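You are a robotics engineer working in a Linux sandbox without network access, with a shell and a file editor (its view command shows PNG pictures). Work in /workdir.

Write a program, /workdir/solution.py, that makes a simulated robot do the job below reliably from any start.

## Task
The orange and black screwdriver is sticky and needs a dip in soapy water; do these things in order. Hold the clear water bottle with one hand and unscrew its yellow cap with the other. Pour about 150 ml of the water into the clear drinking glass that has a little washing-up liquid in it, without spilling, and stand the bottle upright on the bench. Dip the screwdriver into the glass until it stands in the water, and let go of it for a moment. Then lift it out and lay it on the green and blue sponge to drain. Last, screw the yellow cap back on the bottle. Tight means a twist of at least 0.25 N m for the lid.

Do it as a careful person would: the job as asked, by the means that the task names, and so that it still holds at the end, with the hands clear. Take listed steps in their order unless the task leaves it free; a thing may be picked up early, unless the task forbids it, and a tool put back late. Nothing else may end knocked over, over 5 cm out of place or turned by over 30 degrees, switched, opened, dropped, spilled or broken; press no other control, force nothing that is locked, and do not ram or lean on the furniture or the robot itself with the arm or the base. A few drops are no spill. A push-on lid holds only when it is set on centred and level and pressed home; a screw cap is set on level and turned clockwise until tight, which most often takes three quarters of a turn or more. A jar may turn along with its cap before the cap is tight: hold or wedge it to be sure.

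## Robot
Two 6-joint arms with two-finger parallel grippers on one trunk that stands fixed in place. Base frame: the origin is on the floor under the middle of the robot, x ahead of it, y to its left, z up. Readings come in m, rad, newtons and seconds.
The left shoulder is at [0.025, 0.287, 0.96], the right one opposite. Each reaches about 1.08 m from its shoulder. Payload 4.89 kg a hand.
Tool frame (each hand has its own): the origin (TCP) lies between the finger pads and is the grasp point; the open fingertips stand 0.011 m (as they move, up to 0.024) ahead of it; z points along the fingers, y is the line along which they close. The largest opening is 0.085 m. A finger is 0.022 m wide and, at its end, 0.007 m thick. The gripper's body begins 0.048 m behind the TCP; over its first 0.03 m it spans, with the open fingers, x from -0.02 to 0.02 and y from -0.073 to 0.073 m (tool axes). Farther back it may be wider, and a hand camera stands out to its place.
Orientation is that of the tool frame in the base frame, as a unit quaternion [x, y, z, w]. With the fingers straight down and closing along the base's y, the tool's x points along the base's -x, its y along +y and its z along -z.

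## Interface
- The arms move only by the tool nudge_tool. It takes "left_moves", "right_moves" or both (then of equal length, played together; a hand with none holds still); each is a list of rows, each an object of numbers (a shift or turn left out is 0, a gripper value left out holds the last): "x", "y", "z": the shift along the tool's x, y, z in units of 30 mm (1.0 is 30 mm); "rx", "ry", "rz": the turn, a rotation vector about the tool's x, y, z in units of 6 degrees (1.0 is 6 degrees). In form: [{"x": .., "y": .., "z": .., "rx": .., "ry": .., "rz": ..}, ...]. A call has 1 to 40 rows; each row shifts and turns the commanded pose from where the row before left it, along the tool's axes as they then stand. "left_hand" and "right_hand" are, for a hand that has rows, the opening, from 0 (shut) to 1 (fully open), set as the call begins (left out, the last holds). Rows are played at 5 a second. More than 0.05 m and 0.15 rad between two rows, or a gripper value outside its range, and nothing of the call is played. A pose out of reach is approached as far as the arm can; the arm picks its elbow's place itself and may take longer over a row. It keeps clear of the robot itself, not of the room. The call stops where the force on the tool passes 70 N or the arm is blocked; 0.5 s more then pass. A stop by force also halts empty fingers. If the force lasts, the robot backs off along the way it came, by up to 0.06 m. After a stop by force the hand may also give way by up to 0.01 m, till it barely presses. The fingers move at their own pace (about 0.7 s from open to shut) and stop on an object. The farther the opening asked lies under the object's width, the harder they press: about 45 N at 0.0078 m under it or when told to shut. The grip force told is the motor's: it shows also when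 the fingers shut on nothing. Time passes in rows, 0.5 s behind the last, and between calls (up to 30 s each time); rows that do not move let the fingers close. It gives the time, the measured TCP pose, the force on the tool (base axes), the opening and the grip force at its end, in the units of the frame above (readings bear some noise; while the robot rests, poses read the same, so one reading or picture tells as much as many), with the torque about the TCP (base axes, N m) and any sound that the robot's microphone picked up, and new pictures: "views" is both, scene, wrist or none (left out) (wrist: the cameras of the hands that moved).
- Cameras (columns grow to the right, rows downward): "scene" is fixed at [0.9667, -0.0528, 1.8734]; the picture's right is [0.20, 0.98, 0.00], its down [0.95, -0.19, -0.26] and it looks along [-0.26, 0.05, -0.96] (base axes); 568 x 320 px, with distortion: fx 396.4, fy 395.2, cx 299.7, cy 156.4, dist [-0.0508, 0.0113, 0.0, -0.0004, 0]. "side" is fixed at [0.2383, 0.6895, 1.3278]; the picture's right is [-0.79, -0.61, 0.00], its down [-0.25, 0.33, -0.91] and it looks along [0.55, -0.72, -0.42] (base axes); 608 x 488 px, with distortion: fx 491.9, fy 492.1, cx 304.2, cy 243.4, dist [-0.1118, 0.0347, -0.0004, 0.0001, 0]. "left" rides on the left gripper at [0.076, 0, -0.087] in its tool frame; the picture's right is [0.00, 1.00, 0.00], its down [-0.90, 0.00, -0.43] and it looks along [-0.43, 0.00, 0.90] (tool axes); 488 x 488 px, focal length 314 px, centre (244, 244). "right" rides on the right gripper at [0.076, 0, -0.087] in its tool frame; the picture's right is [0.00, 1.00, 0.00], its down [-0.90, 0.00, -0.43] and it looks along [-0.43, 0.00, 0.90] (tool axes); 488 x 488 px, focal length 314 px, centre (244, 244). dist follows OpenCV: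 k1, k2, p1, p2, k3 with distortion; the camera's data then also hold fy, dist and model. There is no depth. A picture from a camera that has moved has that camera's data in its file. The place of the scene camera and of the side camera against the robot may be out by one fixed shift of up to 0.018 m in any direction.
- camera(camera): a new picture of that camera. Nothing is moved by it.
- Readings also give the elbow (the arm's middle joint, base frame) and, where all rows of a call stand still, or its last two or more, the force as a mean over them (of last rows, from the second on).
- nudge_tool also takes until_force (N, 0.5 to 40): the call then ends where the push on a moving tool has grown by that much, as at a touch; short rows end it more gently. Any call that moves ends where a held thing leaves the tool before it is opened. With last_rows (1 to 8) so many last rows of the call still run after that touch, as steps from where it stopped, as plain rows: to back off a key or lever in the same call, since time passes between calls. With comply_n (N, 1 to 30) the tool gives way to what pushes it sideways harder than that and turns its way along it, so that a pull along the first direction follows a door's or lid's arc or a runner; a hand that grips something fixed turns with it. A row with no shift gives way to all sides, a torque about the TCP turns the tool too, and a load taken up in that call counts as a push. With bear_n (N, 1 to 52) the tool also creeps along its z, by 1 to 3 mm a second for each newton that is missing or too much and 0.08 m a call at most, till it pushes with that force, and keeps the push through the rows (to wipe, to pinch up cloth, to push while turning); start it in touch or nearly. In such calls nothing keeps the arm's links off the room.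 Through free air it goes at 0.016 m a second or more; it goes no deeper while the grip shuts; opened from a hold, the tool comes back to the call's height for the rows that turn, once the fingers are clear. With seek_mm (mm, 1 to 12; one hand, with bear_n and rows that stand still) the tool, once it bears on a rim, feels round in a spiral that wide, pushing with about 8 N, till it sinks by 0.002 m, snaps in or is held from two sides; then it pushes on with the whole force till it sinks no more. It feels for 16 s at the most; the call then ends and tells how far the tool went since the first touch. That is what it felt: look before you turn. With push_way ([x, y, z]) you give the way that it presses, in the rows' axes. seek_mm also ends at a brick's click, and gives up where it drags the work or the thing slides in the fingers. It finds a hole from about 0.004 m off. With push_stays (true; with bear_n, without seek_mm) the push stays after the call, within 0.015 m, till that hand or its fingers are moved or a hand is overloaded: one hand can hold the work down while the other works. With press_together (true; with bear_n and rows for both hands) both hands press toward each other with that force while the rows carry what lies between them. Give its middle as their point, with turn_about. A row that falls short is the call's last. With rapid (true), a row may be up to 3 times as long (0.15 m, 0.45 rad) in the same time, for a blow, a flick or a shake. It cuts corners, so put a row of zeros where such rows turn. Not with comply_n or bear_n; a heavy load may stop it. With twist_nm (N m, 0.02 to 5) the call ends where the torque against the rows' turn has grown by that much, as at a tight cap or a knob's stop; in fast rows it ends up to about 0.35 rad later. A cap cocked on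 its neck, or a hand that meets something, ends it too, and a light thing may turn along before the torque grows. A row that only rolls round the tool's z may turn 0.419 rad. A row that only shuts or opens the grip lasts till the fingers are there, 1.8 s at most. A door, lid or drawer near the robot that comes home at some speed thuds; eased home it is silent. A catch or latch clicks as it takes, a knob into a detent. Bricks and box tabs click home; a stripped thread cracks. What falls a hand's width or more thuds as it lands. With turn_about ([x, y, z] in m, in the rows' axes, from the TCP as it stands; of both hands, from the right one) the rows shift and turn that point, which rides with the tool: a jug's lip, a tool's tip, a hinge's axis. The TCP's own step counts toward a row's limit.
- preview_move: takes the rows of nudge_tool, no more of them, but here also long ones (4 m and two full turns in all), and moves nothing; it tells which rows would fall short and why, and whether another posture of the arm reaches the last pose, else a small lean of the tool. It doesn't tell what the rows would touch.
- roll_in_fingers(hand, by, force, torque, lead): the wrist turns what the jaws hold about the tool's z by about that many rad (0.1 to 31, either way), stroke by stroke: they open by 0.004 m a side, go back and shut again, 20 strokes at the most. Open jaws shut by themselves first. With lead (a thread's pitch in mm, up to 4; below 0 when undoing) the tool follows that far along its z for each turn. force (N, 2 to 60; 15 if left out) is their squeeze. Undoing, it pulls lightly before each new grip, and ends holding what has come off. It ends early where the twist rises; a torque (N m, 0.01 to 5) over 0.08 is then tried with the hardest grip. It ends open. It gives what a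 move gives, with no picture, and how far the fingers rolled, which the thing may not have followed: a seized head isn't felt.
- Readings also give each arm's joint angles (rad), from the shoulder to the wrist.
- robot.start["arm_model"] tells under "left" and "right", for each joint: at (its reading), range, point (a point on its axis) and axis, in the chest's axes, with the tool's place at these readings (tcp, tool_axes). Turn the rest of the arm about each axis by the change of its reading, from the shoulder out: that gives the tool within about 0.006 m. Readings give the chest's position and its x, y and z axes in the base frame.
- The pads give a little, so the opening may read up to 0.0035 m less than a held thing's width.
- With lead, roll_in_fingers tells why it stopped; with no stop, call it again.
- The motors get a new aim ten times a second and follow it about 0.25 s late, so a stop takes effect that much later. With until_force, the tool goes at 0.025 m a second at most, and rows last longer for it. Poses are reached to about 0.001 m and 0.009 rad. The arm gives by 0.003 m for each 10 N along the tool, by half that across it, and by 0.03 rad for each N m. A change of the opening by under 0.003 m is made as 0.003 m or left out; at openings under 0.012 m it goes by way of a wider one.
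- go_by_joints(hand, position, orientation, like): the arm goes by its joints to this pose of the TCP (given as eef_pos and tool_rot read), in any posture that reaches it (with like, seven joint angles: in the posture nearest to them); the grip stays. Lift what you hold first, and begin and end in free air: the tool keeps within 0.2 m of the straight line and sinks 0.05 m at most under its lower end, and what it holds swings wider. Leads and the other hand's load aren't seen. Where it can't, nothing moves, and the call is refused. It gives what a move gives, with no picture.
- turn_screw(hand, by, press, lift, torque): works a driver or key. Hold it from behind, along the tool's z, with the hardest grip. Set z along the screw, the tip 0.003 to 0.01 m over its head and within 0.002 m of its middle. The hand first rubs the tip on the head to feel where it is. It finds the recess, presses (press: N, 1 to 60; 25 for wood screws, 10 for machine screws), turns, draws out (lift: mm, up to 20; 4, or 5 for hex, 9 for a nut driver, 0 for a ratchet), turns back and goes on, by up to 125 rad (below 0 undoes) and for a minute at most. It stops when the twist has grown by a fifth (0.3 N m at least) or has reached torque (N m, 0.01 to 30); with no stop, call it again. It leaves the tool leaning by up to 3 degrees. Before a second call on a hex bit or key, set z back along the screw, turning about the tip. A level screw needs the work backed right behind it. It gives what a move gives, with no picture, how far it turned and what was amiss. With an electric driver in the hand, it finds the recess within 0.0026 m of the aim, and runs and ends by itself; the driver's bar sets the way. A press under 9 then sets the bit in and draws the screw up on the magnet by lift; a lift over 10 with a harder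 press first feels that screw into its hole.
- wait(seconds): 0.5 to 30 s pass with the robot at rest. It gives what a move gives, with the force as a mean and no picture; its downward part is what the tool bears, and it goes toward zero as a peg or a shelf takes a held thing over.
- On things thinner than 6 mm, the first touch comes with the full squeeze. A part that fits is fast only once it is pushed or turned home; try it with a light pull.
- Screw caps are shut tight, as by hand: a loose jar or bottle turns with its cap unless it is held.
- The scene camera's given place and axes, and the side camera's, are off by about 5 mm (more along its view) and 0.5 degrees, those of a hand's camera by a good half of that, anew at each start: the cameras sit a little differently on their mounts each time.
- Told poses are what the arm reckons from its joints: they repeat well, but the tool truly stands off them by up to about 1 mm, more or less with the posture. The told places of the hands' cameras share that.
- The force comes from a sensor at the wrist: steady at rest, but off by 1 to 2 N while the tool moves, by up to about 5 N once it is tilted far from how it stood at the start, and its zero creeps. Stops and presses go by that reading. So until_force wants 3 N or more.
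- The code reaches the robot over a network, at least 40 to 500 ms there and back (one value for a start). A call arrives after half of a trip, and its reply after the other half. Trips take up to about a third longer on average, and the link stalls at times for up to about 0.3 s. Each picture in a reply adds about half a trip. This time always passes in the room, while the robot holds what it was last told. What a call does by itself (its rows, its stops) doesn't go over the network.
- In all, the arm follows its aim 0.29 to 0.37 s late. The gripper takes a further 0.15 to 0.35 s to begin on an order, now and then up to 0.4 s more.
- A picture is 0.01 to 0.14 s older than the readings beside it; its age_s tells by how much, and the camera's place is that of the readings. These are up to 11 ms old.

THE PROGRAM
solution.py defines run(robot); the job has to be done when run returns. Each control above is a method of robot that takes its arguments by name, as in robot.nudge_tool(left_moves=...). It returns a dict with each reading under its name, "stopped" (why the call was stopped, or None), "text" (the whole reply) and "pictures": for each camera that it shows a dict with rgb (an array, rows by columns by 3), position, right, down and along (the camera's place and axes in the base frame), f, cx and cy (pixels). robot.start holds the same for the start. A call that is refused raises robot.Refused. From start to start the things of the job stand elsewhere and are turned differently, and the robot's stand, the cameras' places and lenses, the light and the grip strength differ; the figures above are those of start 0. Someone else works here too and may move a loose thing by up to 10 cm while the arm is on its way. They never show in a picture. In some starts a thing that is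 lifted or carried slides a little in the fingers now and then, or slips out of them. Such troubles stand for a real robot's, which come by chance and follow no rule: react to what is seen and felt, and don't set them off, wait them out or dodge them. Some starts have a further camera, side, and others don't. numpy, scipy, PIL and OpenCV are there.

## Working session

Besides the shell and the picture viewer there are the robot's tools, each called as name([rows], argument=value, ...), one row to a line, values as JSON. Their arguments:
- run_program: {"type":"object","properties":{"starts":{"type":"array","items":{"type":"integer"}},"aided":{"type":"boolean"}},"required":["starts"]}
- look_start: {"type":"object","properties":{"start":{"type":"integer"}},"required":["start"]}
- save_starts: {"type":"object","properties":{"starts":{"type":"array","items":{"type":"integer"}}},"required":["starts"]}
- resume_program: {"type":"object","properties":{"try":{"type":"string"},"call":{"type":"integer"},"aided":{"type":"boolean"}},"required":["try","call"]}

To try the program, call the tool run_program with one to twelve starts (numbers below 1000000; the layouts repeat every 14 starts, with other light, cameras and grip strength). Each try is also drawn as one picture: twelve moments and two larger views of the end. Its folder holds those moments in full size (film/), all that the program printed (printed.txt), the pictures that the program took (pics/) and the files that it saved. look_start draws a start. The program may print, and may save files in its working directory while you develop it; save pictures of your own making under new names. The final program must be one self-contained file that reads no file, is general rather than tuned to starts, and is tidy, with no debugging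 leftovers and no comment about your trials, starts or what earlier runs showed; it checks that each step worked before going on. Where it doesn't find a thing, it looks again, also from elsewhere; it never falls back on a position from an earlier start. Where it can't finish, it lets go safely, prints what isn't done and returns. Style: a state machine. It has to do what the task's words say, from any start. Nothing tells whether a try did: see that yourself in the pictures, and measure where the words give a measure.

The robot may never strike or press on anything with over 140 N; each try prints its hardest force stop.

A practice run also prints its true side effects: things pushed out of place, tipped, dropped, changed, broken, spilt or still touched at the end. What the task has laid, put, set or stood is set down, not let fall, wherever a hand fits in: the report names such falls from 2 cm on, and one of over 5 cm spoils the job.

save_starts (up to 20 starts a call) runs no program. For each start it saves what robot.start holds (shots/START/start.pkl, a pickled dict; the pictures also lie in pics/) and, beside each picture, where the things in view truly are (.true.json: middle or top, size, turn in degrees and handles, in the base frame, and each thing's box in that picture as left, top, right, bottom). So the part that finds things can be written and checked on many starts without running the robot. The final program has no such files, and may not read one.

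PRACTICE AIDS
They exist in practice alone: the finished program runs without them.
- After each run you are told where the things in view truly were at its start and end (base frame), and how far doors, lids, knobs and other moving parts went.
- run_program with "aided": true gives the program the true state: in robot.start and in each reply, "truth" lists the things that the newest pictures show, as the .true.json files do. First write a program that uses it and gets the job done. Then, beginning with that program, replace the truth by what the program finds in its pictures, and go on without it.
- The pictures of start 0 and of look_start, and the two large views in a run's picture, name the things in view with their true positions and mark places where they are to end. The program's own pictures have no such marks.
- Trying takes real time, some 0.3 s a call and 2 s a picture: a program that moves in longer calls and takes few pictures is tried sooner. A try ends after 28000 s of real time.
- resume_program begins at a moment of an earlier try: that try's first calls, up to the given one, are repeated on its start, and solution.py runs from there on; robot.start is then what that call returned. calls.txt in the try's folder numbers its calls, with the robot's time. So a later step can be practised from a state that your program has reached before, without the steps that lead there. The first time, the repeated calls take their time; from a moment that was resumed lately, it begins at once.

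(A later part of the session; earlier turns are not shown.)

run_program(starts=[500509,219,161,170], aided=true)

```text
start 500509: the program ran to its end; ended at 656 s after 285 calls; force stops 0; side effects: none; picture: runs/043_start500509/film.png
truly, at the start (base frame, m): water bottle middle [0.779, 0.077, 0.856], turned -174.0 degrees; drinking glass middle [0.79, -0.205, 0.805], turned -164.0 degrees; repair bench top top [0.96, -0.07, 0.75], turned 0.0 degrees; cross screwdriver middle [0.68, -0.339, 0.765], turned -9.0 degrees; sponge middle [0.79, 0.298, 0.766]; lid middle [0.779, 0.077, 0.96], turned -174.0 degrees
truly, at the end (base frame, m): water bottle middle [0.795, 0.0, 0.856], turned -154.0 degrees; drinking glass middle [0.79, -0.205, 0.805], turned -164.0 degrees; repair bench top top [0.96, -0.07, 0.75], turned 0.0 degrees; cross screwdriver middle [0.783, 0.268, 0.795], turned -102.0 degrees; sponge middle [0.79, 0.298, 0.766]
truly, parts that move: tape rewind key slides from 0 (shut) to 4 (open) mm: -0 at the start, -0 to -0 on the way, -0 at the end; tape play key slides from 0 (shut) to 4 (open) mm: -0 at the start, -0 to -0 on the way, -0 at the end; tape stop key slides from 0 (shut) to 4 (open) mm: -0 at the start, -0 to -0 on the way, -0 at the end; tape volume knob turns from 0 (shut) to 270 (open) degrees: 0 at the start, 0 to 0 on the way, 0 at the end; pedal power switch slides from 0 (shut) to 12 (open) mm: 0 at the start, 0 to 0 on the way, 0 at the end; pedal footswitch slides from 0 (shut) to 3 (open) mm: -0 at the start, -0 to -0 on the way, -0 at the end; dock copy key slides from 0 (shut) to 3 (open) mm: -0 at the start, -0 to -0 on the way, -0 at the end; tape record key slides from 0 (shut) to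 4 (open) mm: -0 at the start, -0 to -0 on the way, -0 at the end
SURVEY
HOLD_BOTTLE
STEADY_BOTTLE
UNSCREW
PUT_CAP_DOWN
POUR
  setback: the bottle has slipped in the fingers
STAND_BOTTLE
HOLD_BOTTLE
POUR
  setback: the bottle slipped as it was lifted
HOLD_BOTTLE
POUR
STAND_BOTTLE
TAKE_DRIVER
DIP
TAKE_DRIVER
DRAIN
HOLD_BOTTLE
STEADY_BOTTLE
TAKE_CAP
SCREW_ON
CLEAR_HANDS
Done, with about 150 ml poured.

start 219: the program ran to its end; ended at 714 s after 282 calls; force stops 0; side effects: none; picture: runs/043_start219/film.png
truly, at the start (base frame, m): water bottle middle [0.779, 0.077, 0.856], turned -174.0 degrees; drinking glass middle [0.79, -0.205, 0.805], turned -164.0 degrees; repair bench top top [0.96, -0.07, 0.75], turned 0.0 degrees; cross screwdriver middle [0.68, -0.339, 0.765], turned -9.0 degrees; sponge middle [0.79, 0.298, 0.766]; lid middle [0.779, 0.077, 0.96], turned -174.0 degrees
truly, at the end (base frame, m): water bottle middle [0.8, -0.001, 0.856], turned -147.0 degrees; drinking glass middle [0.79, -0.205, 0.805], turned -164.0 degrees; repair bench top top [0.96, -0.07, 0.75], turned 0.0 degrees; cross screwdriver middle [0.792, 0.268, 0.793], turned -85.0 degrees; sponge middle [0.79, 0.298, 0.766]
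truly, parts that move: tape rewind key slides from 0 (shut) to 4 (open) mm: -0 at the start, -0 to -0 on the way, -0 at the end; tape play key slides from 0 (shut) to 4 (open) mm: -0 at the start, -0 to -0 on the way, -0 at the end; tape stop key slides from 0 (shut) to 4 (open) mm: -0 at the start, -0 to -0 on the way, -0 at the end; tape volume knob turns from 0 (shut) to 270 (open) degrees: 0 at the start, 0 to 0 on the way, 0 at the end; pedal footswitch slides from 0 (shut) to 3 (open) mm: -0 at the start, -0 to -0 on the way, -0 at the end; pedal power switch slides from 0 (shut) to 12 (open) mm: 0 at the start, 0 to 0 on the way, 0 at the end; tape record key slides from 0 (shut) to 4 (open) mm: -0 at the start, -0 to -0 on the way, -0 at the end; tape recorder lid turns from 0 (shut) to 100 (open) degrees: -0 at the start, -0 to -0 on the way, -0 at the end
SURVEY
HOLD_BOTTLE
STEADY_BOTTLE
UNSCREW
PUT_CAP_DOWN
POUR
  setback: the bottle has slipped in the fingers
STAND_BOTTLE
HOLD_BOTTLE
POUR
STAND_BOTTLE
TAKE_DRIVER
DIP
TAKE_DRIVER
DRAIN
HOLD_BOTTLE
STEADY_BOTTLE
TAKE_CAP
SCREW_ON
  setback: the cap slipped out of the fingers
SEARCH
TAKE_CAP
SCREW_ON
CLEAR_HANDS
Done, with about 146 ml poured.

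start 161: the program ran to its end; ended at 517 s after 241 calls; force stops 0; side effects: none; picture: runs/043_start161/film.png
truly, at the start (base frame, m): water bottle middle [0.753, 0.303, 0.856], turned 88.0 degrees; drinking glass middle [0.795, -0.005, 0.805], turned 101.0 degrees; repair bench top top [0.96, -0.02, 0.75], turned 0.0 degrees; cross screwdriver middle [0.699, -0.493, 0.765], turned 61.0 degrees; sponge middle [0.688, 0.502, 0.766]; lid middle [0.753, 0.303, 0.96], turned 88.0 degrees
truly, at the end (base frame, m): water bottle middle [0.638, -0.36, 0.856], turned 62.0 degrees; drinking glass middle [0.795, -0.005, 0.805], turned 101.0 degrees; repair bench top top [0.96, -0.02, 0.75], turned 0.0 degrees; cross screwdriver middle [0.688, 0.469, 0.796], turned -90.0 degrees; sponge middle [0.688, 0.502, 0.766]; lid middle [0.638, -0.36, 0.96], turned -123.0 degrees
truly, parts that move: tape stop key slides from 0 (shut) to 4 (open) mm: -0 at the start, -0 to -0 on the way, -0 at the end; tape rewind key slides from 0 (shut) to 4 (open) mm: -0 at the start, -0 to -0 on the way, -0 at the end; tape play key slides from 0 (shut) to 4 (open) mm: -0 at the start, -0 to -0 on the way, -0 at the end; tape record key slides from 0 (shut) to 4 (open) mm: -0 at the start, -0 to -0 on the way, -0 at the end; tape volume knob turns from 0 (shut) to 270 (open) degrees: 0 at the start, 0 to 0 on the way, 0 at the end; tape recorder lid turns from 0 (shut) to 100 (open) degrees: -0 at the start, -0 to -0 on the way, -0 at the end; pedal footswitch slides from 0 (shut) to 3 (open) mm: -0 at the start, -0 to -0 on the way, -0 at the end; pedal power switch slides from 0 (shut) to 12 (open) mm: 0 at the start, 0 to 0 on the way, 0 at the end
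SURVEY
HOLD_BOTTLE
STEADY_BOTTLE
UNSCREW
PUT_CAP_DOWN
POUR
STAND_BOTTLE
TAKE_DRIVER
  setback: the driver is not to be seen where it was
SEARCH
TAKE_DRIVER
DIP
TAKE_DRIVER
DRAIN
HOLD_BOTTLE
STEADY_BOTTLE
TAKE_CAP
SCREW_ON
CLEAR_HANDS
Done, with about 147 ml poured.

start 170: the program ran to its end; ended at 530 s after 222 calls; force stops 0; side effects: none; picture: runs/043_start170/film.png
truly, at the start (base frame, m): water bottle middle [0.765, 0.049, 0.856], turned -13.0 degrees; drinking glass middle [0.661, -0.035, 0.805], turned 100.0 degrees; repair bench top top [0.96, -0.02, 0.75], turned 0.0 degrees; cross screwdriver middle [0.779, -0.346, 0.765], turned -5.0 degrees; sponge middle [0.675, 0.251, 0.766]; lid middle [0.765, 0.049, 0.96], turned -13.0 degrees
truly, at the end (base frame, m): water bottle middle [0.752, 0.054, 0.856], turned -17.0 degrees; drinking glass middle [0.659, -0.035, 0.805], turned 100.0 degrees; repair bench top top [0.96, -0.02, 0.75], turned 0.0 degrees; cross screwdriver middle [0.708, 0.259, 0.795], turned 34.0 degrees; sponge middle [0.675, 0.251, 0.766]
truly, parts that move: tape stop key slides from 0 (shut) to 4 (open) mm: -0 at the start, -0 to -0 on the way, -0 at the end; echo time knob turns from 0 (shut) to 270 (open) degrees: 0 at the start, 0 to 0 on the way, 0 at the end; tape rewind key slides from 0 (shut) to 4 (open) mm: -0 at the start, -0 to -0 on the way, -0 at the end; tape volume knob turns from 0 (shut) to 270 (open) degrees: 0 at the start, 0 to 0 on the way, 0 at the end; tape play key slides from 0 (shut) to 4 (open) mm: -0 at the start, -0 to -0 on the way, -0 at the end
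SURVEY
HOLD_BOTTLE
STEADY_BOTTLE
UNSCREW
PUT_CAP_DOWN
POUR
STAND_BOTTLE
TAKE_DRIVER
DIP
TAKE_DRIVER
DRAIN
HOLD_BOTTLE
STEADY_BOTTLE
TAKE_CAP
SCREW_ON
CLEAR_HANDS
Done, with about 146 ml poured.
```

```bash
cd /workdir; grep -H "inspect bottle" runs/043*/log.txt | cut -c1-200; ls runs/043_start500509/state*.pkl | tr '\n' ' '
```

```text
runs/043_start219/log.txt:   inspect bottle moved [-3.4  6.7 -8.1] deg 0.1 before err [ 2.6 -7.4  9.4] tilt 37 after err [-0.9 -0.8  1.2] tilt 37
runs/043_start219/log.txt:   inspect bottle moved [-2.9  1.7  1.1] deg 2.0 before err [-0.9  0.   1. ] tilt 4 after err [-0.6 -0.2  2. ] tilt 4
runs/043_start500509/log.txt:   inspect bottle moved [-16.2  -5.5   5.4] deg 8.3 before err [ 1.3 -5.1  6.8] tilt 37 after err [  0.3 -10.   11.3] tilt 37
runs/043_start500509/log.txt:   inspect bottle moved [ -4.8   3.7 -45.3] deg 3.8 before err [-1.2 -1.1 42.5] tilt 1 after err [-0.2 -1.5 -3.1] tilt 1
runs/043_start500509/state102.pkl runs/043_start500509/state13.pkl runs/043_start500509/state189.pkl runs/043_start500509/state201.pkl runs/043_start500509/state210.pkl runs/043_start500509/state22.pkl runs/043_start500509/state224.pkl runs/043_start500509/state237.pkl runs/043_start500509/state248.pkl runs/043_start500509/state257.pkl runs/043_start500509/state266.pkl runs/043_start500509/state278.pkl runs/043_start500509/state285.pkl runs/043_start500509/state31.pkl runs/043_start500509/state39.pkl runs/043_start500509/state47.pkl runs/043_start500509/state63.pkl runs/043_start500509/state76.pkl runs/043_start500509/state84.pkl runs/043_start500509/state94.pkl 
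```

```bash
cd /workdir && cat build.py && wc -l src/* && ls
```

```text
"""build.py [final | dev [stop=STATE] [resume=runs/.../stateN.pkl]]"""
import glob,sys,zlib,base64
src=''.join(open(f).read() for f in sorted(glob.glob('/workdir/src/[0-9]_*.py')))
open('/workdir/sol.py','w').write(src)
mode=sys.argv[1] if len(sys.argv)>1 else None
if mode=='final': open('/workdir/solution.py','w').write(src)
elif mode:
    dev=open(f'/workdir/src/{mode}.py').read()
    for a in sys.argv[2:]:
        k,v=a.split('=')
        if k=='stop': dev+=f'STOP_AT = {v!r}\n'
        if k=='astray': dev+=f'ASTRAY[1] = {v}\n'
        if k=='resume': dev+=f'import zlib,base64\nRESUME = zlib.decompress(base64.b64decode({base64.b64encode(zlib.compress(open(v,"rb").read()))!r}))\n'
    open('/workdir/solution.py','w').write(src+'\n\n'+dev)
   378 src/1_core.py
   504 src/2_sight.py
   291 src/3_bench.py
   828 src/4_job.py
   115 src/dev.py
    16 src/probe.py
  2132 total
__pycache__
build.py
corpus.py
dv.py
e1.py
e2.py
e3.py
ed.py
endm.py
final_1520.keep
fk.sh
kin.py
lg.py
lib0.py
mont.py
pics
probe_tmp.py
runs
shots
slides.py
sm.py
sol.py
solution.py
solution_1520.py.bak
src
src_bak_0400
src_bak_0600
src_bak_0745
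src_bak_0940
src_bak_1130
src_bak_1520
st.py
start0
t.py
t1.py
t2.py
t_b.py
t_b2.py
t_b3.py
t_bias.py
t_cal.py
t_cap.py
t_cap2.py
t_cap3.py
t_cap4.py
t_col.py
t_d.py
t_drop.py
t_fake.py
t_fake2.py
t_fuzz.py
t_fz2.py
t_gl.py
t_hb.py
t_hb2.py
t_hb3.py
t_hb4.py
t_hb5.py
t_hb6.py
t_loc.py
t_ortho.py
t_p.py
t_ring.py
t_slide.py
t_slide2.py
t_slide3.py
t_slide4.py
t_slide5.py
t_slide6.py
t_slide_cache.py
t_survey.py
t_swing.py
t_swing2.py
t_swing3.py
t_w.py
v
x_cap.py
```

```bash
cd /workdir && ls runs/043_start500509/ | head -50 && python3 - <<'E'
import pickle
E
sed -n 1,115p src/dev.py; sed -n 15,32p runs/039_start500509/calls.txt | cut -c1-200
```

```text
calls.txt
film
film.png
log.txt
pics
printed.txt
solution.py
state102.pkl
state13.pkl
state189.pkl
state201.pkl
state210.pkl
state22.pkl
state224.pkl
state237.pkl
state248.pkl
state257.pkl
state266.pkl
state278.pkl
state285.pkl
state31.pkl
state39.pkl
state47.pkl
state63.pkl
state76.pkl
state84.pkl
state94.pkl
views.pkl
# ---- development hooks (not part of the final program)
import pickle, time, traceback
np.set_printoptions(precision=4, suppress=True, linewidth=200)
STOP_AT = None
LOG = []
TRUE = {}
KEY = {"bottle": "water bottle", "glass": "drinking glass", "driver": "cross screwdriver", "sponge": "sponge", "cap": "lid"}
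MID = {"bottle": 0.1065, "glass": 0.055, "driver": 0.102, "sponge": 0.016, "cap": 0.0065}
FILE = open("log.txt", "w")
JOB = []
def log(*a):
    print(*a, file=FILE, flush=True)
_print = print
def print(*a, **k):
    _print(*a, **k)
    if "file" not in k: _print(*a, file=FILE, flush=True)
NCALL = [0]
class Spy:
    def __init__(s, robot): s.r = robot; s.start = robot.start; s.Refused = robot.Refused
    def __getattr__(s, name):
        def f(**k):
            NCALL[0] += 1
            rep = getattr(s.r, name)(**k)
            if name == "camera":
                TRUE.clear()
                for t in rep.get("truth", []): TRUE[t["name"]] = t
                return rep
            h = k.get("hand") or ("left" if "left_moves" in k else "right")
            log(f"   #{NCALL[0]} t={rep['t']:.1f} {name} {h}", {a: (len(b) if isinstance(b, list) else b) for a, b in k.items() if a not in ("hand","position","orientation","like")},
                np.round(rep[h + "_eef_pos"], 4), "F", np.round(rep[h + "_wrist_force"], 1), "w", rep[h + "_grip_width"], rep["stopped"] or "")
            if name == "roll_in_fingers": log("      ", {a: rep[a] for a in rep if a in ("fingers rolled", "strokes")}, rep[h + "_ft_torque"], rep["left_ft_torque"], rep["left_wrist_force"])
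            extra = [l for l in rep["text"].split("\n") if any(w in l.lower() for w in ("sound", "heard", "short", "thud", "crack", "click"))]
            if extra: log("      TEXT", extra)
            return rep
        return f
_view = Eyes.view
def view(self, camera):
    v = _view(self, camera)
    j = JOB[0]
    LOG.append(dict(camera=camera, cam={k: x for k, x in v.camera.items() if k != "rgb"}, tint=v.tint, truth=dict(TRUE), things=dict(j.things),
                    screens=np.vstack([a.balls(a.joints, a.opening, None) for a in self.rig.arms]), state=j.next_state().name, surface=j.surface,
                    arms=[(a.pose, a.opening, a.load and tuple(a.load)) for a in self.rig.arms], capped=j.capped, rest=j.driver_rest, mounts=dict(self.mounts)))
    off = []
    for n, P, held in [(n, P, 0) for n, P in j.things.items()] + [(a.load.name, a.held_pose(), 1) for a in self.rig.arms if a.load]:
        t = TRUE.get(KEY[n])
        if t:
            d = place_of(P) + MID[n] * P[:3, 2] - t["centre"]
            if length(d) > (0.004 if held else 0.008): off.append(f"OFF {'held ' * held}{n} {np.round(d * 1000)} tilt {t.get('tilt')} vs {math.acos(min(1, abs(P[2, 2]))) / DEG:.0f}")
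    log(f"   view {len(LOG) - 1} {camera}", *off)
    pickle.dump(LOG, open("views.pkl", "wb"))
    return v
Eyes.view = view
def error(name, P):
    t = TRUE.get(KEY[name])
    if not t: return ""
    if name == "bottle" and t["tilt"] > 3: pass
    c = place_of(P) + {"bottle": 0.1065, "glass": 0.055, "driver": 0.102, "sponge": 0.016, "cap": 0.0065}[name] * P[:3, 2]
    return f"err {np.round((c - t['centre']) * 1000, 1)} tilt {t.get('tilt')}"
_locate = locate
def locate(views, guesses, marks, moves, last=None):
    P = _locate(views, guesses, marks, moves, last)
    if P is not None: log("   locate q", [round(float(fit([v], marks, P, moves).quality), 2) for v in views])
    return P
_spot = Job.spot
def spot(self, name, views):
    b = self.things[name]; P = _spot(self, name, views)
    log("   spot", name, place_of(P), "moved", np.round(place_of(P - b) * 1000, 1), error(name, P))
    return P
Job.spot = spot
_neck = Job.sight_neck
def sight_neck(self):
    P = _neck(self); log("   neck", error("bottle", P)); return P
Job.sight_neck = sight_neck
_inspect = Job.inspect
def inspect(self, arm, views=()):
    b = arm.held_pose(); ok = _inspect(self, arm, views); P = arm.held_pose()
    log("   inspect", arm.load.name, ok, "moved", np.round(place_of(P - b) * 1000, 1), "deg", round(float(strides(np.stack([b, P]))[1][0] / DEG), 1), "before", error(arm.load.name, b), "after", error(arm.load.name, P))
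    return ok
Job.inspect = inspect
_bottle = Job.inspect_bottle
def inspect_bottle(self):
    b = self.holder.held_pose(); _bottle(self); P = self.holder.held_pose()
    if length(place_of(P - b)) > 1e-6: log("   inspect bottle moved", np.round(place_of(P - b) * 1000, 1), "deg", round(float(strides(np.stack([b, P]))[1][0] / DEG), 1), "before", error("bottle", b), "after", error("bottle", P))
Job.inspect_bottle = inspect_bottle
_level = water_level
def water_level(*a):
    h = _level(*a); log(f"   level {h:.4f} ml {glass_volume(h):.0f} tilt {math.acos(min(1, JOB[0].holder.held_pose()[2, 2])) / DEG:.1f}"); return h
_astray = ring_astray
ASTRAY = [0, None]
def ring_astray(*a):
    r = _astray(*a); ASTRAY[0] += 1
    if r: log("   ASTRAY")
    return r or ASTRAY[0] == ASTRAY[1]
class Stop(Exception): pass
def run(robot):
    job = Job(Spy(robot)); JOB.append(job)
    for st in State:
        if hasattr(job, st.value):
            def wrap(f=getattr(job, st.value), st=st):
                if st.name == STOP_AT: raise Stop
                try: f()
                finally:
                    pickle.dump(dict(n=NCALL[0], job={k: v for k, v in job.__dict__.items() if k in ("missing","driver_rest","surface","capped","opened","poured","stood","dipped","jammed","turned","crowded","overviews","steady","slipped","tight","clear")}, things=job.things, edge=job.bench.edge,
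                                     room=None if job.bench.room is None else job.bench.room.astype(np.float16), tints=job.eyes.tints, mounts=job.eyes.mounts, loads=[a.load and tuple(a.load) for a in job.rig.arms]), open(f"state{NCALL[0]}.pkl", "wb"))
                    log(f" after {st.name} #{NCALL[0]} cpu {time.process_time():.0f}", {n: place_of(P)[:2].round(3).tolist() for n, P in job.things.items()})
            setattr(job, st.value, wrap)
    if RESUME:
        s = pickle.loads(RESUME); job.__dict__.update(s["job"]); job.things.update(s["things"]); job.bench.edge = s["edge"]; job.bench.room = s["room"].astype(float)
        job.eyes.tints, job.eyes.mounts = s["tints"], s["mounts"]
        for a, l in zip(job.rig.arms, s["loads"]): a.load = l and Load(*l)
        NCALL[0] = s["n"]
    try: job.run()
    except Stop: pass
    except Exception: print(traceback.format_exc())
RESUME = None
15 26.9 s nudge_tool
16 31.0 s go_by_joints
17 34.4 s nudge_tool
18 34.6 s camera
19 39.4 s nudge_tool
20 39.6 s camera
21 45.2 s nudge_tool
22 47.5 s nudge_tool
23 50.8 s nudge_tool
24 51.0 s camera
25 54.4 s nudge_tool
26 54.6 s camera
27 56.7 s nudge_tool
28 58.1 s nudge_tool
29 60.4 s nudge_tool
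30 62.3 s nudge_tool
31 64.5 s nudge_tool
32 68.6 s nudge_tool
```

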